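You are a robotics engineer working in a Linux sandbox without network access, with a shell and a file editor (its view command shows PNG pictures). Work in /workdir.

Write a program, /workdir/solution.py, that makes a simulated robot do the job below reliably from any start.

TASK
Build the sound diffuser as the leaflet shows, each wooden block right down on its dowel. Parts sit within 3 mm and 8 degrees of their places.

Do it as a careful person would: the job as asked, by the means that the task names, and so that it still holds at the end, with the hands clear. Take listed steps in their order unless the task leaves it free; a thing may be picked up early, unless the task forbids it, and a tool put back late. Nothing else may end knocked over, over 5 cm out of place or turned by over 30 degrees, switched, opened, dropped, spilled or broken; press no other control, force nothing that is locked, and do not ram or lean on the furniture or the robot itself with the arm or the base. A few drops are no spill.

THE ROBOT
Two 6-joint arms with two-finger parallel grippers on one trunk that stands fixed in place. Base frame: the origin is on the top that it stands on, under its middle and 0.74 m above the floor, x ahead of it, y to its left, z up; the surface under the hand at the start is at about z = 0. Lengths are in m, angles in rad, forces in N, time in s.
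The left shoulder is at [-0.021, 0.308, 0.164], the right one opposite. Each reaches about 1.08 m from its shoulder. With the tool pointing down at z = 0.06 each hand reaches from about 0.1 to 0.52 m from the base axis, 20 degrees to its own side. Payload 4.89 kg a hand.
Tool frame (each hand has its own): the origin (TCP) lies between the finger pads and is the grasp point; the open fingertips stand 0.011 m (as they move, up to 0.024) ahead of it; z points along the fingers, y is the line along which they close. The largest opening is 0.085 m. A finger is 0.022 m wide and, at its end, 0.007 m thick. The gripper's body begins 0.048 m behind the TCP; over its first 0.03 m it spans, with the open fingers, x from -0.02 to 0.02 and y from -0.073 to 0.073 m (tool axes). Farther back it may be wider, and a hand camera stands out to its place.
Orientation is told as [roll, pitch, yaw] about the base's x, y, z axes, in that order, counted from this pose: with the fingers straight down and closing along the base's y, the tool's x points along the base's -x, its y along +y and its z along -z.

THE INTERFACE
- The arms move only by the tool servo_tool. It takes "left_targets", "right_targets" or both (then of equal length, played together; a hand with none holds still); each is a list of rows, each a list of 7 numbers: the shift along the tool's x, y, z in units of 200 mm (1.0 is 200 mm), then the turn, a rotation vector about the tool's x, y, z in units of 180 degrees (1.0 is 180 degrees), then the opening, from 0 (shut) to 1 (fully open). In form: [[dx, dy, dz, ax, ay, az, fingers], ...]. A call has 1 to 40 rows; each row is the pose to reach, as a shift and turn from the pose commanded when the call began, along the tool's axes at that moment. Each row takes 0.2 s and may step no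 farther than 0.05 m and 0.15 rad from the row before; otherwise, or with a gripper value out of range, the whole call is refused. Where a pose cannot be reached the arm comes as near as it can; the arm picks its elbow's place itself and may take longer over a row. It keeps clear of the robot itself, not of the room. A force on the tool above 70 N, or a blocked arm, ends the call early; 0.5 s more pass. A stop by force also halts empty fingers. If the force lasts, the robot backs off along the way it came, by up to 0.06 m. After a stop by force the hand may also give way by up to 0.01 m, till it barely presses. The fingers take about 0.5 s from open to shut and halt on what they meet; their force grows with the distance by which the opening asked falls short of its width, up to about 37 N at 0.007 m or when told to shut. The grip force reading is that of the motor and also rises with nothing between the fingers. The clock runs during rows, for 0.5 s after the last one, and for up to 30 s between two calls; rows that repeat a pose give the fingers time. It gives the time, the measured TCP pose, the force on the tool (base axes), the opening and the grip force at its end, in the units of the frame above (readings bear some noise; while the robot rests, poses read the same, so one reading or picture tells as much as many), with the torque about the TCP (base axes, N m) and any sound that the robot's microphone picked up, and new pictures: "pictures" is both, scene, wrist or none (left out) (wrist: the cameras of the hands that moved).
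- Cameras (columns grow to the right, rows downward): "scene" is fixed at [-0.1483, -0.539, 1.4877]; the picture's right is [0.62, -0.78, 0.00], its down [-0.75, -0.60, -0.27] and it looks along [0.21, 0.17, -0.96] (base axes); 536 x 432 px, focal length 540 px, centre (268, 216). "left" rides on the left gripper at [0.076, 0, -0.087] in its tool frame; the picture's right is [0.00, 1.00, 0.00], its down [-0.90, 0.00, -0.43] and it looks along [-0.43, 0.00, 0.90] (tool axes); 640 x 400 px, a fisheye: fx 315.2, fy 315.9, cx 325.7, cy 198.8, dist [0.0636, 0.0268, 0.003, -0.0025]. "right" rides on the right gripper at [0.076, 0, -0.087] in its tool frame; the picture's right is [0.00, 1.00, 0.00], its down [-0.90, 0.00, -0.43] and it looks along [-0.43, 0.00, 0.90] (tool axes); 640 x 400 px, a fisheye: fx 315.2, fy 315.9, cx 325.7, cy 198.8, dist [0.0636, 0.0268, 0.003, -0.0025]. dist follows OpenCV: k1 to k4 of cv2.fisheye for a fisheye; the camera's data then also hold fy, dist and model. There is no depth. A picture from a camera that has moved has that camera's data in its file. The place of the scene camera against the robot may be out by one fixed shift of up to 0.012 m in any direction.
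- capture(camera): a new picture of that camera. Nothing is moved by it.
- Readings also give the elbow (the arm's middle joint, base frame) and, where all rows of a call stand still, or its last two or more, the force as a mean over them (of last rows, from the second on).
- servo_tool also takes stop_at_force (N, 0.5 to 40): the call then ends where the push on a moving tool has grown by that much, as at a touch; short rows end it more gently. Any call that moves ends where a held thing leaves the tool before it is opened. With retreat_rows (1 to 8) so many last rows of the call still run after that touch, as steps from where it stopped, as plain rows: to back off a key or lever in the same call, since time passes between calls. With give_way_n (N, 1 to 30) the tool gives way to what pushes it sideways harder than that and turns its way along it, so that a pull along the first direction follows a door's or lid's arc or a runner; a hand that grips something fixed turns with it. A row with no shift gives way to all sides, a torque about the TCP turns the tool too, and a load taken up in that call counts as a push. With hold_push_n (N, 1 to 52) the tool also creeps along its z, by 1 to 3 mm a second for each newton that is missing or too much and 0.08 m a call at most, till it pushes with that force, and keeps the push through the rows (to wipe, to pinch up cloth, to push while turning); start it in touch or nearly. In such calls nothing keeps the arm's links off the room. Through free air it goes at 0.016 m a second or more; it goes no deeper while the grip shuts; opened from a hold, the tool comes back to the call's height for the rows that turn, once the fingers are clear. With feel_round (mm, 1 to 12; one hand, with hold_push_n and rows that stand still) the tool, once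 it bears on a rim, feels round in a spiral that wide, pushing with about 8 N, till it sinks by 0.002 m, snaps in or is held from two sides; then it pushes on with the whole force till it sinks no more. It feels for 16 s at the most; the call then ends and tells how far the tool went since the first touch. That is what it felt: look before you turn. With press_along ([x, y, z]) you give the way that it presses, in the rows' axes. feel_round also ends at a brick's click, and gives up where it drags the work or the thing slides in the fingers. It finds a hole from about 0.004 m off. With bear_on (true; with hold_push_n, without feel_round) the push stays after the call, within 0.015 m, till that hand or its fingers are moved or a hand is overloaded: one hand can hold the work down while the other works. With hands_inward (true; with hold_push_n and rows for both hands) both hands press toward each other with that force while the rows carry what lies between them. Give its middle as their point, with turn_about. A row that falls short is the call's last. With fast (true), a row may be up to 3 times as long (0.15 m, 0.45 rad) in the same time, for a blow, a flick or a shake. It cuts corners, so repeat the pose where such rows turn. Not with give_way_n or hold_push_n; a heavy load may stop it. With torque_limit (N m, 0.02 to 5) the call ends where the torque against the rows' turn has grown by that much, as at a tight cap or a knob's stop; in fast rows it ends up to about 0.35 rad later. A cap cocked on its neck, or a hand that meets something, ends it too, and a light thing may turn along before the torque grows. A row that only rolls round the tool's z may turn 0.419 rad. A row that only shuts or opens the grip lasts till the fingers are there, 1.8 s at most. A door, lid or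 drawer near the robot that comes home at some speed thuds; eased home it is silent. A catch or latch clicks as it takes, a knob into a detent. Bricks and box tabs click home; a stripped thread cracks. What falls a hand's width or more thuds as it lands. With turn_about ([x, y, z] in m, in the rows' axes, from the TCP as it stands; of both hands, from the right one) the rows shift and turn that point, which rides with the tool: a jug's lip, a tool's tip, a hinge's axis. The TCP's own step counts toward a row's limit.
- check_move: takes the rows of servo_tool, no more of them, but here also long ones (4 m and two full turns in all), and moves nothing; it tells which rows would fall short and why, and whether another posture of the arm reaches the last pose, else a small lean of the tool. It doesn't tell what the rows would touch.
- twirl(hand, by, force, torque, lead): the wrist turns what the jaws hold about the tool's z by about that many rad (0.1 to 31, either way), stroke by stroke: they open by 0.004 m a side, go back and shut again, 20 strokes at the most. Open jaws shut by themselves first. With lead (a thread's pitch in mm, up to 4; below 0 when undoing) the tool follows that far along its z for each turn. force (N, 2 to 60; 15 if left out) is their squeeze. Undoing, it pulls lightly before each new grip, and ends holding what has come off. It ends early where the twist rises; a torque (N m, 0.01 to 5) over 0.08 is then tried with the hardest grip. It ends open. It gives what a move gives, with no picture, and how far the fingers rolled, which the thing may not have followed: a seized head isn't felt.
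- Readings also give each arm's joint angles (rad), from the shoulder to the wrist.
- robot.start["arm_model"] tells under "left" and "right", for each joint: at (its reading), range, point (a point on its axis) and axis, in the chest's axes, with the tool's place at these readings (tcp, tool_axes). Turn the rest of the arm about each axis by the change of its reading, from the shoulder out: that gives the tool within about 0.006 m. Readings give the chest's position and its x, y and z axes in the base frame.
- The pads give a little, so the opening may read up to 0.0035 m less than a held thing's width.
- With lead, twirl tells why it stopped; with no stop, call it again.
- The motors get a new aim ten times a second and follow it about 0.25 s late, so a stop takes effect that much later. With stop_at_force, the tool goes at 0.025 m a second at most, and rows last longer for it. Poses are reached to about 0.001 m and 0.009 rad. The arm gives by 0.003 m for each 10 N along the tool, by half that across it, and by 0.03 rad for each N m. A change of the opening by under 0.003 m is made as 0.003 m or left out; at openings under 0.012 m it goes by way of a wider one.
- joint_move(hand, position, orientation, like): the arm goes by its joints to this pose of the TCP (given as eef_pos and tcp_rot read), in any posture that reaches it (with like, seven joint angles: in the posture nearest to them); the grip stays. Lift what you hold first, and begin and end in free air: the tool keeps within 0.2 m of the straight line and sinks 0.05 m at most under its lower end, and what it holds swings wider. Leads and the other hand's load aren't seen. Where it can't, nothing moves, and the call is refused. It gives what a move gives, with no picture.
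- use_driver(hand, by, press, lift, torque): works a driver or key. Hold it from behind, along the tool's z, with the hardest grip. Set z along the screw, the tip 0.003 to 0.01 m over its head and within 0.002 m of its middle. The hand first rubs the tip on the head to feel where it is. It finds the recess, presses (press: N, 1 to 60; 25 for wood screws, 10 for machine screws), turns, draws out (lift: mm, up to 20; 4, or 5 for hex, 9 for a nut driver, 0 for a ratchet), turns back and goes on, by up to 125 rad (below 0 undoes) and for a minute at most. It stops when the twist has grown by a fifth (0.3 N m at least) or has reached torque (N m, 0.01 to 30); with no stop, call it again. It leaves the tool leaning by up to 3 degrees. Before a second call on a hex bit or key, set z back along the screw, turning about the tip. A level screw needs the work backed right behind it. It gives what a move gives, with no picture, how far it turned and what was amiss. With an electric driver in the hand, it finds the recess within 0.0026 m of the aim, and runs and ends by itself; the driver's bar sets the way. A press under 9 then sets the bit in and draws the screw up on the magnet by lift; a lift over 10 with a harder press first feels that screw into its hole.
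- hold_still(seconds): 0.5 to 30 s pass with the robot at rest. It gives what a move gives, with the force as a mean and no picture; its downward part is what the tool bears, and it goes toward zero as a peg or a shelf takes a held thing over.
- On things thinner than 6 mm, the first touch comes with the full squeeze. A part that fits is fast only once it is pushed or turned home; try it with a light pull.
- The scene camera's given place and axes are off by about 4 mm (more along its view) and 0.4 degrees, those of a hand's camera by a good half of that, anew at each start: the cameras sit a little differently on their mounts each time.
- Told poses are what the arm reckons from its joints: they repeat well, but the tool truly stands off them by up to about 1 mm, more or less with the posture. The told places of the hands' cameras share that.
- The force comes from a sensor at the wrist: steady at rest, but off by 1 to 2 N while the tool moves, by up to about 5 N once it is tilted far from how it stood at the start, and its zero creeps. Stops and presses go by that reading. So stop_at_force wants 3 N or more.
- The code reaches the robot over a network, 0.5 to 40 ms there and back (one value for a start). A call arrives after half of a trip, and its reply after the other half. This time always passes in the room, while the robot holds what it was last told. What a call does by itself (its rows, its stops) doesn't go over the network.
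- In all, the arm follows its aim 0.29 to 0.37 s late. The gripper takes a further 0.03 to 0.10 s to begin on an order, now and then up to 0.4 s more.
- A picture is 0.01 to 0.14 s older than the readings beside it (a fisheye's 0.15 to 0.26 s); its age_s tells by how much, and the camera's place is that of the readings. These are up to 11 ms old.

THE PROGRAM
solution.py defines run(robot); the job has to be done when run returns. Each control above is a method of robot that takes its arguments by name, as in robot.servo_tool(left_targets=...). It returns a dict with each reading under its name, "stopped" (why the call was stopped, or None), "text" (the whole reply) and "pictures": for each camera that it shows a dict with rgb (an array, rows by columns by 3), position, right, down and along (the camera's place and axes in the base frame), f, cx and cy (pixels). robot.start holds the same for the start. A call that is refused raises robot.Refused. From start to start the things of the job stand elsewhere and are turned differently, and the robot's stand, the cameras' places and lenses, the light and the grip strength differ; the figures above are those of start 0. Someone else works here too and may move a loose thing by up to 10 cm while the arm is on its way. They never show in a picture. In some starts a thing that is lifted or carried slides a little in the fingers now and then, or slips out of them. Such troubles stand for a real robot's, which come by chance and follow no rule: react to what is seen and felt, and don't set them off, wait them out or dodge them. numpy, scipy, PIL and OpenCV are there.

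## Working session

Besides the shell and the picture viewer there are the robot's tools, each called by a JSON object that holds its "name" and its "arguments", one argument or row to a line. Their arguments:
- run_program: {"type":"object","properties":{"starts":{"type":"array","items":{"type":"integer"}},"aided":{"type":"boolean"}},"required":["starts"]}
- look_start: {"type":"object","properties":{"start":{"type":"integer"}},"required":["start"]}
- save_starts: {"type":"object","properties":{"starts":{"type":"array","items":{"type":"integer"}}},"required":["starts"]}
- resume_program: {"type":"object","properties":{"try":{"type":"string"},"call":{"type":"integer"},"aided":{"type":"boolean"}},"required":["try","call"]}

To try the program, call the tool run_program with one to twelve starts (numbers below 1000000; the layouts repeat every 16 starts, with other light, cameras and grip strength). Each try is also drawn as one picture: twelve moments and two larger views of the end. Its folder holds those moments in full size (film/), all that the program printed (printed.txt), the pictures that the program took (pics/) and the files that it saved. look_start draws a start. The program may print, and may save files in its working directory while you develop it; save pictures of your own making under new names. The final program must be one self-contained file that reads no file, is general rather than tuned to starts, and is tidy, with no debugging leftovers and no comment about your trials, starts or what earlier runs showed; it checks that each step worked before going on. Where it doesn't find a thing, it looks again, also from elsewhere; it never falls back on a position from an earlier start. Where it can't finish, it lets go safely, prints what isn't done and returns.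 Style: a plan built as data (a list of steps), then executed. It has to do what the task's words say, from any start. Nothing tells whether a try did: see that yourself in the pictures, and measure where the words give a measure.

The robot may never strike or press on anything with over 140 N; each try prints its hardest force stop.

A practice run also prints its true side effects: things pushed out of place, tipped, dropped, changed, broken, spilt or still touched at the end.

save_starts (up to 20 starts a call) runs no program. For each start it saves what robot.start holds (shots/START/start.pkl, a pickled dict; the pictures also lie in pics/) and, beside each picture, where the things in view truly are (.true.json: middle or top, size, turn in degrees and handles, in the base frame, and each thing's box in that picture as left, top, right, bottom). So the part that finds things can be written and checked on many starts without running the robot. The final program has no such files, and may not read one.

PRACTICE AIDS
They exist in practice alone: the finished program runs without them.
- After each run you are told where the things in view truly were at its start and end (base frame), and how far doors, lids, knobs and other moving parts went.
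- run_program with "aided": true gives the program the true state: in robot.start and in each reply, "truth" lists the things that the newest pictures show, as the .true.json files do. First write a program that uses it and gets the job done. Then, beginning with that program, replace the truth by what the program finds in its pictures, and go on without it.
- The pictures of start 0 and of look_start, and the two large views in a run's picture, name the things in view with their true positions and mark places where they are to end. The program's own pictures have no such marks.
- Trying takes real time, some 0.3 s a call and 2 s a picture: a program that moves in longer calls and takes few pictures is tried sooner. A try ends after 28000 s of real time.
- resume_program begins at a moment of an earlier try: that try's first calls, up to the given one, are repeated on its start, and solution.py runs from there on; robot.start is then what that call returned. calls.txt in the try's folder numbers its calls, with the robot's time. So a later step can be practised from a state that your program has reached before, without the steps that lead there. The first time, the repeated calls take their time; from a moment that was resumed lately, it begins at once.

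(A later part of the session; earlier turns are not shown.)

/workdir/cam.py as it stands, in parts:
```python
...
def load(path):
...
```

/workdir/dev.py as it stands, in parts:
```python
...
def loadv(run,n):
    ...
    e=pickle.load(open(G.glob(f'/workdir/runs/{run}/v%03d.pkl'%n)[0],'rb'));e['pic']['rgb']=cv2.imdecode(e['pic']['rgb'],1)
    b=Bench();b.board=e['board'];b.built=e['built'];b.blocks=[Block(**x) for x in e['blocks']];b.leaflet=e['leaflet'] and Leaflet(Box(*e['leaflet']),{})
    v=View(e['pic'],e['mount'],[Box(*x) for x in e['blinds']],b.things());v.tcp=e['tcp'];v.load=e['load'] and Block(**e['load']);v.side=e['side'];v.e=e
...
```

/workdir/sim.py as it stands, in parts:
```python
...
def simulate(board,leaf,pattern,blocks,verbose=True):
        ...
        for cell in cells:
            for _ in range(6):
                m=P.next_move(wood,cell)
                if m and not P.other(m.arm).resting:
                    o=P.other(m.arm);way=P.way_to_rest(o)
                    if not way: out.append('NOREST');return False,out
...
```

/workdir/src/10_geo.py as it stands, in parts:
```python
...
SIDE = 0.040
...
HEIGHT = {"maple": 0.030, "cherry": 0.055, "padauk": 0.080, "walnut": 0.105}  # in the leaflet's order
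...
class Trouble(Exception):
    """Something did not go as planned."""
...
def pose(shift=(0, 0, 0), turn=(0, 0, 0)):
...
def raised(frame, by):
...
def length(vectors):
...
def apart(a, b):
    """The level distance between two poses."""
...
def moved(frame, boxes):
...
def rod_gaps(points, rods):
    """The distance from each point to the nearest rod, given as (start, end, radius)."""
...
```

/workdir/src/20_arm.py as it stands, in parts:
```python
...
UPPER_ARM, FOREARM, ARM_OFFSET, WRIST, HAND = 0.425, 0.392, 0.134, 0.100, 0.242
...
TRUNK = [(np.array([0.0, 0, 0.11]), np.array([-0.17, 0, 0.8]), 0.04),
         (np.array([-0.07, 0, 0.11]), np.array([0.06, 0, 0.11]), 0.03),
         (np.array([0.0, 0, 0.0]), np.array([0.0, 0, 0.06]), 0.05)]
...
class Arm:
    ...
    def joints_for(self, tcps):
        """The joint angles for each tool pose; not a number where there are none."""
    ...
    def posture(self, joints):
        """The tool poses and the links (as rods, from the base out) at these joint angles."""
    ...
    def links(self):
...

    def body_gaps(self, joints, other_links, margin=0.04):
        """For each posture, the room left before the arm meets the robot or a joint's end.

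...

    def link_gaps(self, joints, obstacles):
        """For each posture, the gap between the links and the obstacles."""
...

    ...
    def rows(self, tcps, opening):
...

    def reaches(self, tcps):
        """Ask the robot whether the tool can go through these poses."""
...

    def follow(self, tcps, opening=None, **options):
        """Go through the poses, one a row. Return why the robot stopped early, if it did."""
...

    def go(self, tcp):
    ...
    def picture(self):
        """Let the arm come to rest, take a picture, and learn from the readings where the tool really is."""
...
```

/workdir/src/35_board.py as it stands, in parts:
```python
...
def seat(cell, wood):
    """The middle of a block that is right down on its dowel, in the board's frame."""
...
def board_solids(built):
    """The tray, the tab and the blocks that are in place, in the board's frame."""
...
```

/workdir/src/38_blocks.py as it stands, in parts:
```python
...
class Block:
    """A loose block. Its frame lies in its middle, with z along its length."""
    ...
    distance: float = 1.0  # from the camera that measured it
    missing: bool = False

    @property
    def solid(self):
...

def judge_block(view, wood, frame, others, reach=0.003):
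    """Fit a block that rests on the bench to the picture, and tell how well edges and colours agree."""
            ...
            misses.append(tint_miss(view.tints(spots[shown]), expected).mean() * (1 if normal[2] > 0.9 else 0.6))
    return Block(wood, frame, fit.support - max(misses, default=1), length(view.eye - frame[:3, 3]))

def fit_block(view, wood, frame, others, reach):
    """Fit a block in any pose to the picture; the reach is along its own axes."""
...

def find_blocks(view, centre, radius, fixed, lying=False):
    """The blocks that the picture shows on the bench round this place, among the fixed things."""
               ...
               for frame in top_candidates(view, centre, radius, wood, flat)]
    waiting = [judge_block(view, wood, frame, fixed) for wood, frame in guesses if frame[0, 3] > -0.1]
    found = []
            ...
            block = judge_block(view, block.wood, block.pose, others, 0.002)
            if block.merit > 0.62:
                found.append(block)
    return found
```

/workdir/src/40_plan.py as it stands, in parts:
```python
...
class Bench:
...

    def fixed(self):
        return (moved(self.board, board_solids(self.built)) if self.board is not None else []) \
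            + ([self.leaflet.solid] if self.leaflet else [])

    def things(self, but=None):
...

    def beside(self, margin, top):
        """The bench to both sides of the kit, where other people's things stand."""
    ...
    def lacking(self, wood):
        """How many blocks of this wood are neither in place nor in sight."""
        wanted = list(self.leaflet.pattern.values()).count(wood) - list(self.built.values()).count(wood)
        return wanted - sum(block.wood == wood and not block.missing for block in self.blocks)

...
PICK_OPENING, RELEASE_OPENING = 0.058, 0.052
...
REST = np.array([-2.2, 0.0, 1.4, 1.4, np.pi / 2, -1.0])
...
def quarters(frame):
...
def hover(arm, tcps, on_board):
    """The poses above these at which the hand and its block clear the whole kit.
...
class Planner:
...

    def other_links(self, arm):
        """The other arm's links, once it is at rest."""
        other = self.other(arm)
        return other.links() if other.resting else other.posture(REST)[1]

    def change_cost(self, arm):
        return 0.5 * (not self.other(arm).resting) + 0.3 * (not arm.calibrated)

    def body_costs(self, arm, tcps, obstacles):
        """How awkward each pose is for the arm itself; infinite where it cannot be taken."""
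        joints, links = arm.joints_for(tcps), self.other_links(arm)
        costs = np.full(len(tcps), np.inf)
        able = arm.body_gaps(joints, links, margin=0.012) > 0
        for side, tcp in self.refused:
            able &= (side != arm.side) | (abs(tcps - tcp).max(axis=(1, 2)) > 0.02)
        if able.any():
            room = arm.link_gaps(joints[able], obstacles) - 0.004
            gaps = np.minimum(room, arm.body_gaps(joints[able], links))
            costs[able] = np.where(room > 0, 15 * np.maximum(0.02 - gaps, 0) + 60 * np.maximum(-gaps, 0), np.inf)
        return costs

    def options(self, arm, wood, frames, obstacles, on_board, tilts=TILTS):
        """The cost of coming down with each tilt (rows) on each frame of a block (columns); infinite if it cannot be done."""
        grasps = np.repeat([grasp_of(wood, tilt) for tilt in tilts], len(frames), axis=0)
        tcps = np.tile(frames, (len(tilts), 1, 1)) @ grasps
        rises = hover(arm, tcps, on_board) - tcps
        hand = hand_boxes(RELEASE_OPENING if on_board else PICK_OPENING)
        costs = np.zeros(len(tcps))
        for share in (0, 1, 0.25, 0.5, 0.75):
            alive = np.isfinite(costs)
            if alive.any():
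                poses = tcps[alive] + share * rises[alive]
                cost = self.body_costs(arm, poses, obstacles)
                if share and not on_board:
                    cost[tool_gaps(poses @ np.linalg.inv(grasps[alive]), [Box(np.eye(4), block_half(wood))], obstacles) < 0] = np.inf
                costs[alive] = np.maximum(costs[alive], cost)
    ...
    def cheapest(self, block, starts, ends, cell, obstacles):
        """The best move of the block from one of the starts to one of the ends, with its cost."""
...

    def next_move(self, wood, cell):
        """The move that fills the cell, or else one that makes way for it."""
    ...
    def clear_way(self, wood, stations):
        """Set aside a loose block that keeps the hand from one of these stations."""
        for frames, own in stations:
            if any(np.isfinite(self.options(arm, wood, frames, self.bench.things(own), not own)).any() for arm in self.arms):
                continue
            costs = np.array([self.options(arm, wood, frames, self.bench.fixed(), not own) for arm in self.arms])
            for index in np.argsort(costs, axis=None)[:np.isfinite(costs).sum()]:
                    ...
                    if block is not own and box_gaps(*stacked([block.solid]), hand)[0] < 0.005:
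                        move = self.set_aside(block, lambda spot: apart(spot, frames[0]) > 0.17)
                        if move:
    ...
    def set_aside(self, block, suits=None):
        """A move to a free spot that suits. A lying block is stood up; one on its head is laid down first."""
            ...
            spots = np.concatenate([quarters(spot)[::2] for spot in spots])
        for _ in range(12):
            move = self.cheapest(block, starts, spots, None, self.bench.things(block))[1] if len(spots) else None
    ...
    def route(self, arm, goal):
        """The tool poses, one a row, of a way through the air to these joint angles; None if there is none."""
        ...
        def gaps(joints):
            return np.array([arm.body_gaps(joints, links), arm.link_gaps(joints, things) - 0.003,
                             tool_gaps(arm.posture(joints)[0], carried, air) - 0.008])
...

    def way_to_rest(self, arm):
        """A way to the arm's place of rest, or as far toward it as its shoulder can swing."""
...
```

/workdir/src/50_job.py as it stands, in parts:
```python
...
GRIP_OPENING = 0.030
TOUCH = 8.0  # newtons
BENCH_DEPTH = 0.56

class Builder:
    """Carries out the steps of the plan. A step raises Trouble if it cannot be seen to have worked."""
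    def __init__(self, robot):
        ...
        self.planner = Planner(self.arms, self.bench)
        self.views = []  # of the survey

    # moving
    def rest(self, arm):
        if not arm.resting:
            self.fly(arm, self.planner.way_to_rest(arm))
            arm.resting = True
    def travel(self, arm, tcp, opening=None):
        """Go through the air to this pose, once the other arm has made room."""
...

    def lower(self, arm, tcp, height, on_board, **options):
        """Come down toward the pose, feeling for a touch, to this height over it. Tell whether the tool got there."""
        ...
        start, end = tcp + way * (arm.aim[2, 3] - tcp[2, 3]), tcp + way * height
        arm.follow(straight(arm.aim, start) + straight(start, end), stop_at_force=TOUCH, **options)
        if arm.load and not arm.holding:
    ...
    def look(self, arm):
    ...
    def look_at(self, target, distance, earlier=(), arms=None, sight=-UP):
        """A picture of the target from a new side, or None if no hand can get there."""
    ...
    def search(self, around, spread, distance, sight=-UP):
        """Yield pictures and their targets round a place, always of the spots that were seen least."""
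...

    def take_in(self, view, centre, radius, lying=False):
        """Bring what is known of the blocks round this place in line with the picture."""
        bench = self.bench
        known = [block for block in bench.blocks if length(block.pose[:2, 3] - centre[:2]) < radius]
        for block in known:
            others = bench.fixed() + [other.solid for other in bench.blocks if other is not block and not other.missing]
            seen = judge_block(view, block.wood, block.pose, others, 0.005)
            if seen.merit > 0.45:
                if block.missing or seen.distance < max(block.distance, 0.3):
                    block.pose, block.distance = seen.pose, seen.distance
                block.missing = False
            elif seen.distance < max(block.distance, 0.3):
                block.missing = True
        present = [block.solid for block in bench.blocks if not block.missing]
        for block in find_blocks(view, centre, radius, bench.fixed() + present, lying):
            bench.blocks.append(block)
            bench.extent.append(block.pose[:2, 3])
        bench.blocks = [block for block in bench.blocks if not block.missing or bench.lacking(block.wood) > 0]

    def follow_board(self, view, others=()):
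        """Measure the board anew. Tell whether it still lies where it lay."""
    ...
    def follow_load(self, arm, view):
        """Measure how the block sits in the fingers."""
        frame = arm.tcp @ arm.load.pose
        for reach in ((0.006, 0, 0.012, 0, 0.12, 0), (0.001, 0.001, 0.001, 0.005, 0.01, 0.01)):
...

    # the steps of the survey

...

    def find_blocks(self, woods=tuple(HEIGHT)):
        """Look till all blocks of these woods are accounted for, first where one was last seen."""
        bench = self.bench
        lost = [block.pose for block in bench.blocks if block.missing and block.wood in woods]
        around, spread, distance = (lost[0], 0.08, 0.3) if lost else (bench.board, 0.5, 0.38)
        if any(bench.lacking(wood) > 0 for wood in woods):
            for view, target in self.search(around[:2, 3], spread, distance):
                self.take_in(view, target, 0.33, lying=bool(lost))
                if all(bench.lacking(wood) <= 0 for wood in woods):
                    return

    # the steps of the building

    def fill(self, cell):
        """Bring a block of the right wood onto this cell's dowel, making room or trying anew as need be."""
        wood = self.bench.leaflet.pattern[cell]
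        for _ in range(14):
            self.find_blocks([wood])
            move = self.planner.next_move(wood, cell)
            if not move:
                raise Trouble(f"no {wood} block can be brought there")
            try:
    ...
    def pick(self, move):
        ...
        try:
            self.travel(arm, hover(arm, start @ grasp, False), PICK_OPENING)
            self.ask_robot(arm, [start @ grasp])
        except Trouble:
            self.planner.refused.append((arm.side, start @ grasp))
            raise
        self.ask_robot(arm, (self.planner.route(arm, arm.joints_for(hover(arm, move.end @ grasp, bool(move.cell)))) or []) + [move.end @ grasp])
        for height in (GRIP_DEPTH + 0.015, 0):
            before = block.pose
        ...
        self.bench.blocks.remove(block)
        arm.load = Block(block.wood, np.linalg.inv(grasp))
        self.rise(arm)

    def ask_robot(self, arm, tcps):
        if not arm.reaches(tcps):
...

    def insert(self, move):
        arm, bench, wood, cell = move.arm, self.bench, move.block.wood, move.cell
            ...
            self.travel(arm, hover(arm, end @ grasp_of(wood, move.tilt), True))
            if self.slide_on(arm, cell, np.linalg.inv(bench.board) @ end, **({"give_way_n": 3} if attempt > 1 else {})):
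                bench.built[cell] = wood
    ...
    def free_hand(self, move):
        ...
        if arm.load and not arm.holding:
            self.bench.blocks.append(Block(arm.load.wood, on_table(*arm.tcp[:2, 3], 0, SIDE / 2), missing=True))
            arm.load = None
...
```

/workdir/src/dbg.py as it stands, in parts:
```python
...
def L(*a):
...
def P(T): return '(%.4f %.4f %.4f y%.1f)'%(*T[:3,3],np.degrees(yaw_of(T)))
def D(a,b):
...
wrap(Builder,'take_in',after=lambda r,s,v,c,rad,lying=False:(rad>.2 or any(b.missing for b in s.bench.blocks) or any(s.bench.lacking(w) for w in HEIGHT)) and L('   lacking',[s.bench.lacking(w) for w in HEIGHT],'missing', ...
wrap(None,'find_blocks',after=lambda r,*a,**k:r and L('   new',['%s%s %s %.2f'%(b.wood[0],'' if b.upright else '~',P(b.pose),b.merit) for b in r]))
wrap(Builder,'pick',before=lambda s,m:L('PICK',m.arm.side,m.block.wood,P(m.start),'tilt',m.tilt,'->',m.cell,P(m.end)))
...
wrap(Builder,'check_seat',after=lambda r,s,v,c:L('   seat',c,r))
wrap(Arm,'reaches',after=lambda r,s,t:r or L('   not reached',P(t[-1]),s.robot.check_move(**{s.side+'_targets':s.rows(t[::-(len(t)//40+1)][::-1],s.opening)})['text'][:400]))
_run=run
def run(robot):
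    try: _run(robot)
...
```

```bash
cd /workdir && python3 - <<'EOF'
p='src/20_arm.py';s=open(p).read()
i=s.index('    def body_gaps');j=s.index('    def link_gaps')
s=s[:i]+'''    def body_gaps(self, joints, other_links):
        """For each posture, the room left before the arm meets the robot or a joint's end."""
        tcps, rods = self.posture(joints)
        hand = [((0, -0.045, -0.043), (0, 0.045, -0.043), 0.02), ((0.03, 0, -0.1), (0.075, 0, -0.09), 0.022),
                ((0, -0.027, 0.015), (0, 0.027, 0.015), 0.011)]
        hand = [((tcps @ (*a, 1))[:, :3], (tcps @ (*b, 1))[:, :3], r) for a, b, r in hand]
        gaps = [np.minimum(joints - self.ranges[:, 0], self.ranges[:, 1] - joints).min(-1) - 0.05,
                joints[:, 2] - 0.3,
                length(rods[-1][0][:, :2] - self.base[:2]) - ARM_OFFSET - 0.02]
        for index, (start, end, radius) in enumerate(rods[2:] + hand):
            points = np.linspace(start, end, 9, axis=1)
            gaps.append(rod_gaps(points, TRUNK).min(-1) - radius)
            gaps.append(rod_gaps(points, other_links).min(-1) - radius - 0.05)
            if index >= 3:
                gaps.append(rod_gaps(points, rods[:3]).min(-1) - radius - (0.035 if index < 5 else 0.011))
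        return np.nan_to_num(np.min(gaps, axis=0), nan=-1.0)

'''+s[j:]
i=s.index('    def reaches');j=s.index('    def follow')
s=s[:i]+'''    def reaches(self, tcp):
        """Ask the robot whether the tool can take this pose."""
        reply = self.robot.check_move(**{self.side + "_targets": self.rows([tcp], self.opening)})
        return "no clear posture" not in reply["text"]

'''+s[j:]
open(p,'w').write(s)

p='src/38_blocks.py';s=open(p).read()
s=s.replace("    missing: bool = False\n","    doubtful: bool = False  # seen badly, or not where it was\n")
s=s.replace('''def judge_block(view, wood, frame, others, reach=0.003):''','''def judge_block(view, wood, frame, others, reach, colour_weight=1.0):''')
s=s.replace("fit.support - max(misses, default=1)","fit.support - colour_weight * max(misses, default=1)")
s=s.replace("judge_block(view, wood, frame, fixed) for","judge_block(view, wood, frame, fixed, 0.003) for")
s=s.replace("""            if block.merit > 0.62:
                found.append(block)""","""            block.doubtful = block.merit < 0.37 + 0.8 * block.distance
            if block.merit > 0.5:
                found.append(block)""")
open(p,'w').write(s)

p='src/40_plan.py';s=open(p).read()
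s=s.replace(".missing",".doubtful")
s=s.replace('''    def fixed(self):
        return (moved(self.board, board_solids(self.built)) if self.board is not None else []) \\
''','''    def fixed(self, built=None):
        return (moved(self.board, board_solids(built or self.built)) if self.board is not None else []) \\
''')
i=s.index('    def other_links');j=s.index('    def options')
s=s[:i]+'''    def other_links(self, arm):
        """The other arm's links, once it is at rest."""
        other = self.other(arm)
        return other.links() if other.resting else other.posture(self.rest_joints(other))[1]

    def shoulder_range(self, arm, obstacles):
        """How far the shoulder can swing either way from the board; tall blocks near the base stand in its way."""
        tall = [solid for solid in obstacles if apart(solid.pose, pose(arm.base)) < 0.25 and solid.half[2] > 0.03]
        if not tall:
            return -np.pi, np.pi
        pans = np.linspace(-np.pi, np.pi, 127)
        free = arm.link_gaps(np.array([(pan, -0.3, *REST[2:]) for pan in pans]), tall) > 0.004
        x, y, _ = (self.bench.board[:3, 3] - arm.base) * arm.mirror
        stretches = ndimage.label(free)[0]
        return pans[stretches == stretches[np.argmax(free & (pans > np.arctan2(y, x) - 0.5))]][[0, -1]]

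    def rest_joints(self, arm):
        return np.append(max(REST[0], self.shoulder_range(arm, self.bench.things())[0] + 0.15), REST[1:])

    def change_cost(self, arm):
        return 0.5 * (not self.other(arm).resting) + 0.3 * (not arm.calibrated)

    def body_costs(self, arm, tcps, obstacles):
        """How awkward each pose is for the arm itself; infinite where it cannot be taken."""
        joints = arm.joints_for(tcps)
        gaps = arm.body_gaps(joints, self.other_links(arm))
        if (gaps > 0).any():
            gaps[gaps > 0] = np.minimum(gaps[gaps > 0], arm.link_gaps(joints[gaps > 0], obstacles) - 0.004)
            low, high = self.shoulder_range(arm, obstacles)
            gaps[(joints[:, 0] < low - 0.1) | (joints[:, 0] > high + 0.1)] = -1
        for side, tcp in self.refused:
            gaps[(side == arm.side) & (abs(tcps - tcp).max(axis=(1, 2)) < 0.02)] = -1
        return np.where(gaps > 0, 25 * np.maximum(0.02 - gaps, 0), np.inf)

'''+s[j:]
i=s.index('    def next_move');j=s.index('        for frames, own in stations')
s=s[:i]+'''    def can_take(self, wood, frame, obstacles, on_board=False):
        return any(np.isfinite(self.options(arm, wood, quarters(frame), obstacles, on_board)).any() for arm in self.arms)

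    def next_move(self, wood, cell):
        """The move that fills the cell, or else one that must come before it."""
        bench = self.bench
        place = bench.board @ seat(cell, wood)
        blocks = [block for block in bench.blocks if block.wood == wood and not block.doubtful]
        for block in blocks:
            if not block.upright:
                return self.set_aside(block)

        def to_place(block, frame):
            return self.cheapest(block, quarters(frame), quarters(place), cell, bench.things(block))

        moves = [to_place(block, block.pose) for block in blocks]
        moves = [(cost + self.convenience(move.start), move) for cost, move in moves if move]
        if moves:
            move = min(moves, key=lambda choice: choice[0])[1]
            return self.rescue(move) or move
        for block in blocks:
            move = self.set_aside(block, lambda spot: to_place(block, spot)[1])
            if move:
                return move
        return self.clear_way(wood, [(place, None)] + [(block.pose, block) for block in blocks])

    def convenience(self, frame):
        """Blocks that lie far from the board, or behind a shoulder, are best taken early."""
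        arm = min(self.arms, key=lambda arm: length(arm.base - self.bench.board[:3, 3]))
        x, y, _ = (frame[:3, 3] - arm.base) * arm.mirror
        return 1.5 * (min(np.arctan2(y, x), 0) - apart(frame, self.bench.board))

    def rescue(self, move):
        """Set aside a block that the shoulder could no longer swing to after this move."""
        bench = self.bench
        now, then, finally_ = (bench.fixed(built) for built in (None, {**bench.built, move.cell: move.block.wood}, bench.leaflet.pattern))
        if all(np.allclose(self.shoulder_range(arm, now), self.shoulder_range(arm, then)) for arm in self.arms):
            return None
        for block in bench.blocks:
            if block is not move.block and block.upright and not self.can_take(block.wood, block.pose, then):
                rescue = self.set_aside(block, lambda spot: self.can_take(block.wood, spot, finally_))
                if rescue:
                    return rescue
        return None

    def clear_way(self, wood, stations):
        """Set aside a loose block that keeps the hand from one of these stations."""
'''+s[j:]
s=s.replace('''        for frames, own in stations:
            if any(np.isfinite(self.options(arm, wood, frames, self.bench.things(own), not own)).any() for arm in self.arms):
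                continue
''','''        for frame, own in stations:
            if self.can_take(wood, frame, self.bench.things(own), not own):
                continue
            frames = quarters(frame)
''').replace("apart(spot, frames[0]) > 0.17","apart(spot, frame) > 0.17")
s=s[:s.index('    def way_to_rest')].rstrip()+'\n\n\n'
s=s.replace("return np.array([arm.body_gaps(joints, links), arm.link_gaps","return np.array([arm.body_gaps(joints, links) - 0.005, arm.link_gaps")
open(p,'w').write(s)

p='sim.py';s=open(p).read()
s=s.replace("P.way_to_rest(o)","P.route(o,P.rest_joints(o))").replace("for _ in range(6):","for _ in range(12):")
open(p,'w').write(s)

p='src/50_job.py';s=open(p).read()
s=s.replace(".missing",".doubtful").replace("missing=True","doubtful=True")
s=s.replace("self.planner.way_to_rest(arm)","self.planner.route(arm, self.planner.rest_joints(arm))")
s=s.replace("        self.views = []  # of the survey\n","")
s=s.replace("TOUCH = 8.0  # newtons\n","TOUCH, PUSH = 8.0, 18.0  # newtons\n")
s=s.replace("def lower(self, arm, tcp, height, on_board, **options):","def lower(self, arm, tcp, height, on_board, force=TOUCH, **options):").replace("stop_at_force=TOUCH, **options","stop_at_force=force, **options")
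i=s.index('    def take_in');j=s.index('    def follow_board')
s=s[:i]+'''    def take_in(self, view, centre, radius, lying=False):
        """Bring what is known of the blocks round this place in line with the picture."""
        bench = self.bench
        for block in bench.sure():
            if length(block.pose[:2, 3] - centre[:2]) < radius:
                others = bench.fixed() + [other.solid for other in bench.sure() if other is not block]
                seen = judge_block(view, block.wood, block.pose, others, 0.005, colour_weight=0.4)
                if seen.distance < max(block.distance, 0.3):
                    block.doubtful = seen.merit < 0.45
                    if not block.doubtful:
                        block.pose, block.distance = seen.pose, seen.distance
        found = find_blocks(view, centre, radius, bench.fixed() + [block.solid for block in bench.sure()], lying)
        bench.extent += [block.pose[:2, 3] for block in found if not block.doubtful]
        bench.blocks = found + [block for block in bench.blocks
                                if not block.doubtful or all(apart(block.pose, new.pose) > SIDE for new in found)]
        bench.blocks = [block for block in bench.blocks if not block.doubtful or bench.lacking(block.wood) > 0]

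'''+s[j:]
i=s.index('        frame = arm.tcp @ arm.load.pose');j=s.index('    # the steps of the survey')
s=s[:i]+'''        wood, frame = arm.load.wood, arm.tcp @ arm.load.pose
        fit = fit_block(view, wood, frame, [], (0.002, 0.002, 0.001, 0.003, 0.01, 0.01))
        if fit.support < 0.8:
            slid = fit_block(view, wood, frame, [], (0.008, 0.0015, 0.012, 0, 0.15, 0))
            fit = max(fit, slid, key=lambda fit: fit.support)
        if fit.support > 0.5:
            arm.load.pose = np.linalg.inv(arm.tcp) @ fit.pose
        return fit.support > 0.5

'''+s[j:]
i=s.index('    def find_blocks');j=s.index('    # the steps of the building')
s=s[:i]+'''    def find_blocks(self, woods=tuple(HEIGHT)):
        """Look till all blocks of these woods are accounted for: closely at doubtful ones, else from place to place."""
        bench, views = self.bench, []
        lost = [block.pose for block in bench.blocks if block.doubtful and block.wood in woods]
        looks = self.search(lost[0][:2, 3], 0.1, 0.33) if lost else self.search(bench.board[:2, 3], 0.5, 0.38)
        for turn in range(30):
            wanted = [wood for wood in woods if bench.lacking(wood) > 0]
            if not wanted:
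                return
            hints = [block for block in bench.blocks if block.doubtful and block.wood in wanted]
            if hints and (lost or turn > 2) and turn % 3 < 2:
                hint = max(hints, key=lambda block: block.merit)
                view, target = self.look_at(hint.pose[:3, 3], 0.27, views), hint.pose[:3, 3]
                bench.blocks.remove(hint)
            else:
                view, target = next(looks, (None, None))
            if view:
                views.append(view)
                self.take_in(view, target, 0.33, lying=bool(lost))

'''+s[j:]
s=s.replace('''            self.travel(arm, hover(arm, start @ grasp, False), PICK_OPENING)
            self.ask_robot(arm, [start @ grasp])
''','''            self.travel(arm, hover(arm, start @ grasp, False), PICK_OPENING)
''')
i=s.index('        self.ask_robot(arm, (self');j=s.index('        for height in (GRIP')
s=s[:i]+'''        for tcp in (start @ grasp, move.end @ grasp):
            if not arm.reaches(tcp):
                self.planner.refused.append((arm.side, tcp))
                raise Trouble(f"a pose is out of the {arm.side} arm's reach")
'''+s[j:]
i=s.index('    def ask_robot');j=s.index('    def insert')
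s=s[:i]+s[j:]
s=s.replace("arm.load = Block(block.wood, np.linalg.inv(grasp))","arm.load = Block(block.wood, np.linalg.inv(arm.tcp) @ start)")
s=s.replace(''', **({"give_way_n": 3} if attempt > 1 else {}))''',''', force=PUSH, give_way_n=2)''')
open(p,'w').write(s)

p='src/40_plan.py';s=open(p).read()
s=s.replace('''    def beside(''','''    def sure(self):
        return [block for block in self.blocks if not block.doubtful]

    def beside(''')
s=s.replace("sum(block.wood == wood and not block.doubtful for block in self.blocks)","sum(block.wood == wood for block in self.sure())")
s=s.replace("[block for block in bench.blocks if block.wood == wood and not block.doubtful]","[block for block in bench.sure() if block.wood == wood]")
open(p,'w').write(s)

p='src/dbg.py';s=open(p).read()
s=s.replace(".missing",".doubtful").replace("'%s%s %s %.2f'%(b.wood[0],'' if b.upright else '~',P(b.pose),b.merit)","'%s%s%s (%.3f %.3f) %.2f/%.2f'%(b.wood[0],'' if b.upright else '~','?'*int(b.doubtful),*b.pose[:2,3],b.merit,b.distance)")
s=s.replace("P(t[-1]),s.robot.check_move(**{s.side+'_targets':s.rows(t[::-(len(t)//40+1)][::-1],s.opening)})","P(t),s.robot.check_move(**{s.side+'_targets':s.rows([t],s.opening)})")
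s=s.replace("_run=run\n","""def _world(r,s,*a):
    b=s.bench
    if not a: pickle.dump((b.board,tuple(b.leaflet.solid),b.leaflet.pattern,[(x.wood,x.pose) for x in b.sure()]),open('world.pkl','wb'))
wrap(Builder,'find_blocks',after=_world)
_run=run
""")
open(p,'w').write(s)
p='dev.py';s=open(p).read()
s=s.replace("[Block(**x) for x in e['blocks']]","[Block(*x.values()) for x in e['blocks']]")
open(p,'w').write(s)
EOF
cat > src/e5.py <<'EOF'
class Done(Exception): pass
_slide=Builder.slide_on
def slide_on(self,arm,cell,place,**o):
    bench=self.bench
    for k,(dx,dy) in enumerate([(0,0),(1.5,0),(0,1.5),(-2.5,0),(0,-2.5),(3.5,0)]):
        for opt in (dict(force=18),dict(force=18,give_way_n=2)):
            v=self.look(arm);self.follow_load(arm,v);self.follow_board(v,moved(arm.tcp,[arm.load.solid]))
            tcp=bench.board@place@pose((dx/1e3,dy/1e3,0))@np.linalg.inv(arm.load.pose)
            self.lower(arm,tcp,.022,True)
            t=arm.reply['clock'];r=self.lower(arm,tcp,-.0015,True,**opt);L('EXP',arm.load.wood,dx,dy,opt,r,D(tcp,arm.tcp),arm.reply[arm.side+'_contact_force'],'t %.1f'%(arm.reply['clock']-t))
            arm.go(raised(arm.aim,.025))
    return _slide(self,arm,cell,place,**o)
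Builder.slide_on=slide_on
_steps=building_steps
def building_steps(b):
    s=_steps(b);return [s[0],s[15]] if b.robot0 else []
_init=Builder.__init__
def init(s,robot):
    _init(s,robot);s.robot0=abs(robot.start['left_eef_pos'][0]-0.5518)<1e-3 or True
Builder.__init__=init
EOF
./build.sh src/dbg.py src/e5.py; (OMP_NUM_THREADS=1 timeout 900 python3 sim.py > o0 2>&1 &)
```

```text
(no output)
```

{"name": "run_program", "arguments": {
  "starts": [1,3,4,7,8,9,13,15]
}}

```text
start 1: the program ran to its end; ended at 653 s after 383 calls; force stops 0; side effects: df maple4 is still touched; picture: runs/010_start1/film.png
truly, at the start (base frame, m): dowel board middle [0.265, -0.077, 0.016], turned -88.0 degrees; padauk block middle [0.375, -0.496, 0.04], turned -52.0 degrees; maple block middle [0.164, -0.319, 0.015], turned 117.0 degrees; walnut block middle [0.448, -0.381, 0.053], turned -97.0 degrees; cherry block middle [0.26, -0.586, 0.028], turned 76.0 degrees; padauk block middle [0.26, -0.307, 0.04], turned -92.0 degrees; cherry block middle [0.053, -0.301, 0.028], turned -107.0 degrees; walnut block middle [0.334, -0.341, 0.053], turned -91.0 degrees; cherry block middle [0.383, 0.324, 0.028], turned -123.0 degrees; padauk block middle [0.279, -0.232, 0.04], turned -84.0 degrees; maple block middle [0.111, -0.245, 0.015], turned -112.0 degrees; walnut block middle [0.376, -0.273, 0.053], turned -74.0 degrees; maple block middle [0.277, 0.343, 0.015], turned -65.0 degrees; padauk block middle [0.254, 0.257, 0.04], turned -83.0 degrees; maple block middle [0.047, 0.196, 0.015], turned -112.0 degrees; walnut block middle [0.354, 0.193, 0.053], turned -58.0 degrees
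truly, at the end (base frame, m): dowel board middle [0.264, -0.077, 0.016], turned -88.0 degrees; padauk block middle [0.375, -0.496, 0.04], turned -52.0 degrees; maple block middle [0.164, -0.319, 0.015], turned 117.0 degrees; walnut block middle [0.449, -0.381, 0.053], turned -98.0 degrees; cherry block middle [0.26, -0.586, 0.028], turned 76.0 degrees; padauk block middle [0.26, -0.307, 0.04], turned -92.0 degrees; cherry block middle [0.053, -0.301, 0.028], turned -107.0 degrees; walnut block middle [0.334, -0.341, 0.053], turned -91.0 degrees; cherry block middle [0.383, 0.324, 0.028], turned -123.0 degrees; padauk block middle [0.285, -0.234, 0.04], turned -106.0 degrees; maple block middle [0.111, -0.245, 0.015], turned -112.0 degrees; walnut block middle [0.395, -0.336, 0.02], turned 98.0 degrees; maple block middle [0.277, 0.343, 0.015], turned -65.0 degrees; padauk block middle [0.254, 0.257, 0.04], turned -83.0 degrees; maple block middle [0.047, 0.196, 0.015], turned -112.0 degrees; walnut block middle [0.354, 0.193, 0.053], turned -58.0 degrees
the right arm has no clear way; trying anew
the right arm has no clear way; trying anew
the right arm has no clear way; trying anew
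the right arm has no clear way; trying anew
the right arm has no clear way; trying anew
the right arm has no clear way; trying anew
the right arm has no clear way; trying anew
the right arm has no clear way; trying anew
the right arm has no clear way; trying anew
the right arm has no clear way; trying anew
the maple block does not go onto its dowel; trying anew
Stopped: the spot for the block is not free. Not done: set a maple block in column 2, row 4; set a walnut block in column 1, row 2.

start 3: the program ran to its end; ended at 306 s after 162 calls; force stops 0; side effects: none; picture: runs/010_start3/film.png
truly, at the start (base frame, m): dowel board middle [0.268, -0.4, 0.016], turned -93.0 degrees; padauk block middle [0.33, -0.878, 0.04], turned -88.0 degrees; maple block middle [0.042, -0.715, 0.015], turned -43.0 degrees; walnut block middle [0.276, -0.781, 0.053], turned -128.0 degrees; cherry block middle [0.092, -0.825, 0.028], turned 179.0 degrees; padauk block middle [0.297, -0.698, 0.04], turned -75.0 degrees; cherry block middle [0.178, -0.663, 0.028], turned -90.0 degrees; walnut block middle [0.372, -0.687, 0.053], turned -87.0 degrees; cherry block middle [0.41, 0.026, 0.028], turned -112.0 degrees; padauk block middle [0.245, -0.604, 0.04], turned -71.0 degrees; maple block middle [0.109, -0.532, 0.015], turned -22.0 degrees; walnut block middle [0.362, -0.577, 0.053], turned -97.0 degrees; maple block middle [0.181, 0.005, 0.015], turned -93.0 degrees; padauk block middle [0.413, -0.07, 0.04], turned 88.0 degrees; maple block middle [0.257, -0.123, 0.015], turned -102.0 degrees; walnut block middle [0.432, -0.168, 0.053], turned -78.0 degrees
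truly, at the end (base frame, m): dowel board middle [0.262, -0.398, 0.016], turned -91.0 degrees; padauk block middle [0.33, -0.878, 0.04], turned -88.0 degrees; maple block middle [0.334, -0.358, 0.033], turned 178.0 degrees; walnut block middle [0.333, -0.4, 0.071], turned 88.0 degrees; cherry block middle [0.092, -0.825, 0.028], turned 179.0 degrees; padauk block middle [0.297, -0.698, 0.04], turned -75.0 degrees; cherry block middle [0.178, -0.663, 0.028], turned -90.0 degrees; walnut block middle [0.372, -0.687, 0.053], turned -87.0 degrees; cherry block middle [0.41, 0.026, 0.028], turned -112.0 degrees; padauk block middle [0.245, -0.604, 0.04], turned -71.0 degrees; maple block middle [0.109, -0.532, 0.015], turned -22.0 degrees; walnut block middle [0.362, -0.577, 0.053], turned -97.0 degrees; maple block middle [0.181, 0.005, 0.015], turned -93.0 degrees; padauk block middle [0.413, -0.07, 0.04], turned 88.0 degrees; maple block middle [0.257, -0.123, 0.015], turned -102.0 degrees; walnut block middle [0.432, -0.168, 0.053], turned -78.0 degrees
The diffuser is built.

start 4: the program ran to its end; ended at 239 s after 101 calls; force stops 0; side effects: df maple0 is still touched; picture: runs/010_start4/film.png
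truly, at the start (base frame, m): dowel board middle [0.32, -0.325, 0.016], turned -82.0 degrees; padauk block middle [0.335, -0.792, 0.04], turned 118.0 degrees; maple block middle [0.053, -0.677, 0.015], turned 130.0 degrees; walnut block middle [0.408, -0.665, 0.053], turned -149.0 degrees; cherry block middle [0.226, -0.762, 0.028], turned 81.0 degrees; padauk block middle [0.341, -0.596, 0.04], turned -86.0 degrees; cherry block middle [0.152, -0.592, 0.028], turned -116.0 degrees; walnut block middle [0.487, -0.572, 0.053], turned -78.0 degrees; cherry block middle [0.344, 0.12, 0.028], turned -97.0 degrees; padauk block middle [0.252, -0.493, 0.04], turned -81.0 degrees; maple block middle [0.249, -0.561, 0.015], turned -108.0 degrees; walnut block middle [0.418, -0.497, 0.053], turned -107.0 degrees; maple block middle [0.199, 0.104, 0.015], turned -28.0 degrees; padauk block middle [0.329, 0.036, 0.04], turned -93.0 degrees; maple block middle [0.191, -0.018, 0.015], turned -118.0 degrees; walnut block middle [0.39, -0.028, 0.053], turned -63.0 degrees
truly, at the end (base frame, m): dowel board middle [0.316, -0.324, 0.016], turned -83.0 degrees; padauk block middle [0.335, -0.792, 0.04], turned 118.0 degrees; maple block middle [-0.117, -0.893, 0.403], turned 21.0 degrees; walnut block middle [0.408, -0.665, 0.053], turned -149.0 degrees; cherry block middle [0.226, -0.762, 0.028], turned 81.0 degrees; padauk block middle [0.341, -0.596, 0.04], turned -86.0 degrees; cherry block middle [0.152, -0.592, 0.028], turned -116.0 degrees; walnut block middle [0.487, -0.572, 0.053], turned -78.0 degrees; cherry block middle [0.344, 0.12, 0.028], turned -97.0 degrees; padauk block middle [0.252, -0.493, 0.04], turned -81.0 degrees; maple block middle [0.249, -0.561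, 0.015], turned -108.0 degrees; walnut block middle [0.418, -0.497, 0.053], turned -107.0 degrees; maple block middle [0.199, 0.104, 0.015], turned -28.0 degrees; padauk block middle [0.329, 0.036, 0.04], turned -93.0 degrees; maple block middle [0.191, -0.018, 0.015], turned -118.0 degrees; walnut block middle [0.39, -0.028, 0.053], turned -63.0 degrees
the right arm was held up on its way; trying anew
Stopped: the spot for the block is not free. Not done: set a maple block in column 2, row 4; set a walnut block in column 3, row 4.

start 7: the program ran to its end; ended at 354 s after 170 calls; force stops 0; side effects: none; picture: runs/010_start7/film.png
truly, at the start (base frame, m): dowel board middle [0.3, -0.198, 0.016], turned -87.0 degrees; padauk block middle [0.389, -0.65, 0.04], turned 163.0 degrees; maple block middle [0.377, -0.568, 0.015], turned -51.0 degrees; walnut block middle [0.445, -0.49, 0.053], turned -80.0 degrees; cherry block middle [0.218, -0.667, 0.028], turned -4.0 degrees; padauk block middle [0.317, -0.451, 0.04], turned 165.0 degrees; cherry block middle [0.201, -0.485, 0.028], turned -124.0 degrees; walnut block middle [0.471, -0.384, 0.053], turned -104.0 degrees; cherry block middle [0.339, 0.176, 0.028], turned 43.0 degrees; padauk block middle [0.32, -0.36, 0.04], turned 58.0 degrees; maple block middle [0.205, -0.371, 0.015], turned -65.0 degrees; walnut block middle [0.389, -0.409, 0.053], turned -92.0 degrees; maple block middle [0.113, 0.176, 0.015], turned 100.0 degrees; padauk block middle [0.441, 0.164, 0.04], turned 99.0 degrees; maple block middle [0.222, 0.134, 0.015], turned 114.0 degrees; walnut block middle [0.379, 0.041, 0.053], turned -75.0 degrees
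truly, at the end (base frame, m): dowel board middle [0.294, -0.198, 0.016], turned -87.0 degrees; padauk block middle [0.389, -0.65, 0.04], turned 163.0 degrees; maple block middle [0.362, -0.152, 0.033], turned -86.0 degrees; walnut block middle [0.364, -0.194, 0.071], turned -177.0 degrees; cherry block middle [0.218, -0.667, 0.028], turned -4.0 degrees; padauk block middle [0.317, -0.451, 0.04], turned 165.0 degrees; cherry block middle [0.201, -0.485, 0.028], turned -124.0 degrees; walnut block middle [0.471, -0.384, 0.053], turned -104.0 degrees; cherry block middle [0.339, 0.176, 0.028], turned 43.0 degrees; padauk block middle [0.32, -0.36, 0.04], turned 58.0 degrees; maple block middle [0.205, -0.371, 0.015], turned -65.0 degrees; walnut block middle [0.389, -0.409, 0.053], turned -92.0 degrees; maple block middle [0.113, 0.176, 0.015], turned 100.0 degrees; padauk block middle [0.441, 0.164, 0.04], turned 99.0 degrees; maple block middle [0.222, 0.134, 0.015], turned 114.0 degrees; walnut block middle [0.379, 0.041, 0.053], turned -75.0 degrees
The diffuser is built.

start 8: the program ran to its end; ended at 298 s after 157 calls; force stops 0; side effects: none; picture: runs/010_start8/film.png
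truly, at the start (base frame, m): dowel board middle [0.297, -0.42, 0.016], turned -90.0 degrees; padauk block middle [0.378, -0.809, 0.04], turned -110.0 degrees; maple block middle [0.208, -0.845, 0.015], turned -26.0 degrees; walnut block middle [0.297, -0.756, 0.053], turned -164.0 degrees; cherry block middle [0.112, -0.82, 0.028], turned 141.0 degrees; padauk block middle [0.299, -0.677, 0.04], turned -90.0 degrees; cherry block middle [0.23, -0.725, 0.028], turned -80.0 degrees; walnut block middle [0.458, -0.65, 0.053], turned -85.0 degrees; cherry block middle [0.298, -0.036, 0.028], turned 171.0 degrees; padauk block middle [0.297, -0.605, 0.04], turned -88.0 degrees; maple block middle [0.149, -0.583, 0.015], turned -98.0 degrees; walnut block middle [0.362, -0.597, 0.053], turned -101.0 degrees; maple block middle [0.133, -0.073, 0.015], turned -109.0 degrees; padauk block middle [0.47, -0.066, 0.04], turned 83.0 degrees; maple block middle [0.259, -0.168, 0.015], turned -88.0 degrees; walnut block middle [0.405, -0.149, 0.053], turned -94.0 degrees
truly, at the end (base frame, m): dowel board middle [0.293, -0.419, 0.016], turned -90.0 degrees; padauk block middle [0.378, -0.809, 0.04], turned -110.0 degrees; maple block middle [0.363, -0.377, 0.033], turned 91.0 degrees; walnut block middle [0.364, -0.419, 0.071], turned 91.0 degrees; cherry block middle [0.112, -0.82, 0.028], turned 141.0 degrees; padauk block middle [0.299, -0.677, 0.04], turned -90.0 degrees; cherry block middle [0.23, -0.725, 0.028], turned -80.0 degrees; walnut block middle [0.458, -0.65, 0.053], turned -85.0 degrees; cherry block middle [0.298, -0.036, 0.028], turned 171.0 degrees; padauk block middle [0.297, -0.605, 0.04], turned -88.0 degrees; maple block middle [0.149, -0.583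, 0.015], turned -98.0 degrees; walnut block middle [0.362, -0.597, 0.053], turned -101.0 degrees; maple block middle [0.133, -0.073, 0.015], turned -109.0 degrees; padauk block middle [0.47, -0.066, 0.04], turned 83.0 degrees; maple block middle [0.259, -0.168, 0.015], turned -88.0 degrees; walnut block middle [0.405, -0.149, 0.053], turned -94.0 degrees
The diffuser is built.

start 9: the program ran to its end; ended at 513 s after 272 calls; force stops 10, the hardest at 93 N; side effects: df maple0 is still touched; picture: runs/010_start9/film.png
truly, at the start (base frame, m): dowel board middle [0.312, -0.323, 0.016], turned -88.0 degrees; padauk block middle [0.284, -0.691, 0.04], turned -109.0 degrees; maple block middle [0.07, -0.613, 0.015], turned 113.0 degrees; walnut block middle [0.361, -0.654, 0.053], turned -66.0 degrees; cherry block middle [0.209, -0.757, 0.028], turned 152.0 degrees; padauk block middle [0.314, -0.572, 0.04], turned 66.0 degrees; cherry block middle [0.163, -0.603, 0.028], turned -119.0 degrees; walnut block middle [0.399, -0.584, 0.053], turned -95.0 degrees; cherry block middle [0.301, 0.122, 0.028], turned -116.0 degrees; padauk block middle [0.29, -0.485, 0.04], turned -101.0 degrees; maple block middle [0.16, -0.507, 0.015], turned -107.0 degrees; walnut block middle [0.394, -0.492, 0.053], turned -77.0 degrees; maple block middle [0.102, 0.075, 0.015], turned -111.0 degrees; padauk block middle [0.373, 0.056, 0.04], turned -145.0 degrees; maple block middle [0.113, -0.003, 0.015], turned -97.0 degrees; walnut block middle [0.383, -0.065, 0.053], turned -107.0 degrees
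truly, at the end (base frame, m): dowel board middle [0.293, -0.424, 0.016], turned -131.0 degrees; padauk block middle [0.284, -0.691, 0.04], turned -109.0 degrees; maple block middle [-0.113, -0.901, 0.407], turned 21.0 degrees; walnut block middle [0.361, -0.654, 0.053], turned -66.0 degrees; cherry block middle [0.209, -0.757, 0.028], turned 152.0 degrees; padauk block middle [0.303, -0.601, 0.04], turned 99.0 degrees; cherry block middle [0.163, -0.603, 0.028], turned -119.0 degrees; walnut block middle [0.399, -0.584, 0.053], turned -95.0 degrees; cherry block middle [0.301, 0.122, 0.028], turned -116.0 degrees; padauk block middle [0.234, -0.555, 0.04], turned -132.0 degrees; maple block middle [0.16, -0.507, 0.015], turned -107.0 degrees; walnut block middle [0.394, -0.516, 0.053], turned -56.0 degrees; maple block middle [0.102, 0.075, 0.015], turned -111.0 degrees; padauk block middle [0.373, 0.056, 0.04], turned -145.0 degrees; maple block middle [0.113, -0.003, 0.015], turned -97.0 degrees; walnut block middle [0.383, -0.065, 0.053], turned -107.0 degrees
the dowel is out of reach; trying anew
Stopped: the spot for the block is not free. Not done: set a maple block in column 2, row 4; set a walnut block in column 3, row 4.

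start 13: the program ran to its end; ended at 628 s after 366 calls; force stops 0; side effects: df maple0 is still touched; picture: runs/010_start13/film.png
truly, at the start (base frame, m): dowel board middle [0.318, -0.399, 0.016], turned -90.0 degrees; padauk block middle [0.415, -0.781, 0.04], turned 37.0 degrees; maple block middle [0.13, -0.684, 0.015], turned 83.0 degrees; walnut block middle [0.493, -0.701, 0.053], turned -80.0 degrees; cherry block middle [0.197, -0.882, 0.028], turned -94.0 degrees; padauk block middle [0.339, -0.715, 0.04], turned -72.0 degrees; cherry block middle [0.22, -0.673, 0.028], turned -96.0 degrees; walnut block middle [0.421, -0.694, 0.053], turned -96.0 degrees; cherry block middle [0.357, 0.01, 0.028], turned -21.0 degrees; padauk block middle [0.292, -0.603, 0.04], turned -148.0 degrees; maple block middle [0.153, -0.563, 0.015], turned -98.0 degrees; walnut block middle [0.382, -0.57, 0.053], turned -88.0 degrees; maple block middle [0.107, -0.099, 0.015], turned -127.0 degrees; padauk block middle [0.379, -0.088, 0.04], turned -104.0 degrees; maple block middle [0.214, -0.053, 0.015], turned -115.0 degrees; walnut block middle [0.391, -0.155, 0.053], turned -99.0 degrees
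truly, at the end (base frame, m): dowel board middle [0.314, -0.4, 0.016], turned -89.0 degrees; padauk block middle [0.415, -0.781, 0.04], turned 37.0 degrees; maple block middle [-0.115, -0.897, 0.409], turned -159.0 degrees; walnut block middle [0.493, -0.701, 0.053], turned -80.0 degrees; cherry block middle [0.197, -0.882, 0.028], turned -94.0 degrees; padauk block middle [0.339, -0.715, 0.04], turned -72.0 degrees; cherry block middle [0.22, -0.673, 0.028], turned -96.0 degrees; walnut block middle [0.421, -0.694, 0.053], turned -96.0 degrees; cherry block middle [0.357, 0.01, 0.028], turned -21.0 degrees; padauk block middle [0.292, -0.603, 0.04], turned -148.0 degrees; maple block middle [0.153, -0.563, 0.015], turned -98.0 degrees; walnut block middle [0.382, -0.57, 0.053], turned -88.0 degrees; maple block middle [0.107, -0.099, 0.015], turned -127.0 degrees; padauk block middle [0.379, -0.088, 0.04], turned -104.0 degrees; maple block middle [0.214, -0.053, 0.015], turned -115.0 degrees; walnut block middle [0.391, -0.155, 0.053], turned -99.0 degrees
the maple block does not go onto its dowel; trying anew
Stopped: the spot for the block is not free. Not done: set a maple block in column 2, row 4; set a walnut block in column 3, row 4.

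start 15: the program ran to its end; ended at 617 s after 375 calls; force stops 0; side effects: df maple0 is still touched; picture: runs/010_start15/film.png
truly, at the start (base frame, m): dowel board middle [0.297, -0.42, 0.016], turned -90.0 degrees; padauk block middle [0.347, -0.878, 0.04], turned -123.0 degrees; maple block middle [0.213, -0.77, 0.015], turned 81.0 degrees; walnut block middle [0.385, -0.768, 0.053], turned -125.0 degrees; cherry block middle [0.249, -0.849, 0.028], turned -33.0 degrees; padauk block middle [0.291, -0.642, 0.04], turned -64.0 degrees; cherry block middle [0.116, -0.607, 0.028], turned -108.0 degrees; walnut block middle [0.363, -0.69, 0.053], turned -81.0 degrees; cherry block middle [0.386, -0.051, 0.028], turned 29.0 degrees; padauk block middle [0.286, -0.57, 0.04], turned 0.0 degrees; maple block middle [0.217, -0.603, 0.015], turned 50.0 degrees; walnut block middle [0.4, -0.575, 0.053], turned 172.0 degrees; maple block middle [0.102, -0.065, 0.015], turned -90.0 degrees; padauk block middle [0.295, -0.049, 0.04], turned 65.0 degrees; maple block middle [0.217, -0.152, 0.015], turned -113.0 degrees; walnut block middle [0.428, -0.13, 0.053], turned -68.0 degrees
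truly, at the end (base frame, m): dowel board middle [0.295, -0.419, 0.016], turned -89.0 degrees; padauk block middle [0.347, -0.878, 0.04], turned -123.0 degrees; maple block middle [-0.118, -0.896, 0.409], turned -69.0 degrees; walnut block middle [0.385, -0.768, 0.053], turned -125.0 degrees; cherry block middle [0.249, -0.849, 0.028], turned -33.0 degrees; padauk block middle [0.291, -0.642, 0.04], turned -64.0 degrees; cherry block middle [0.116, -0.607, 0.028], turned -108.0 degrees; walnut block middle [0.363, -0.69, 0.053], turned -81.0 degrees; cherry block middle [0.386, -0.051, 0.028], turned 29.0 degrees; padauk block middle [0.286, -0.57, 0.04], turned 0.0 degrees; maple block middle [0.217, -0.603, 0.015], turned 50.0 degrees; walnut block middle [0.4, -0.575, 0.053], turned 172.0 degrees; maple block middle [0.102, -0.065, 0.015], turned -90.0 degrees; padauk block middle [0.295, -0.049, 0.04], turned 65.0 degrees; maple block middle [0.217, -0.152, 0.015], turned -113.0 degrees; walnut block middle [0.428, -0.13, 0.053], turned -68.0 degrees
the maple block does not go onto its dowel; trying anew
Stopped: the spot for the block is not free. Not done: set a maple block in column 2, row 4; set a walnut block in column 3, row 4.
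```

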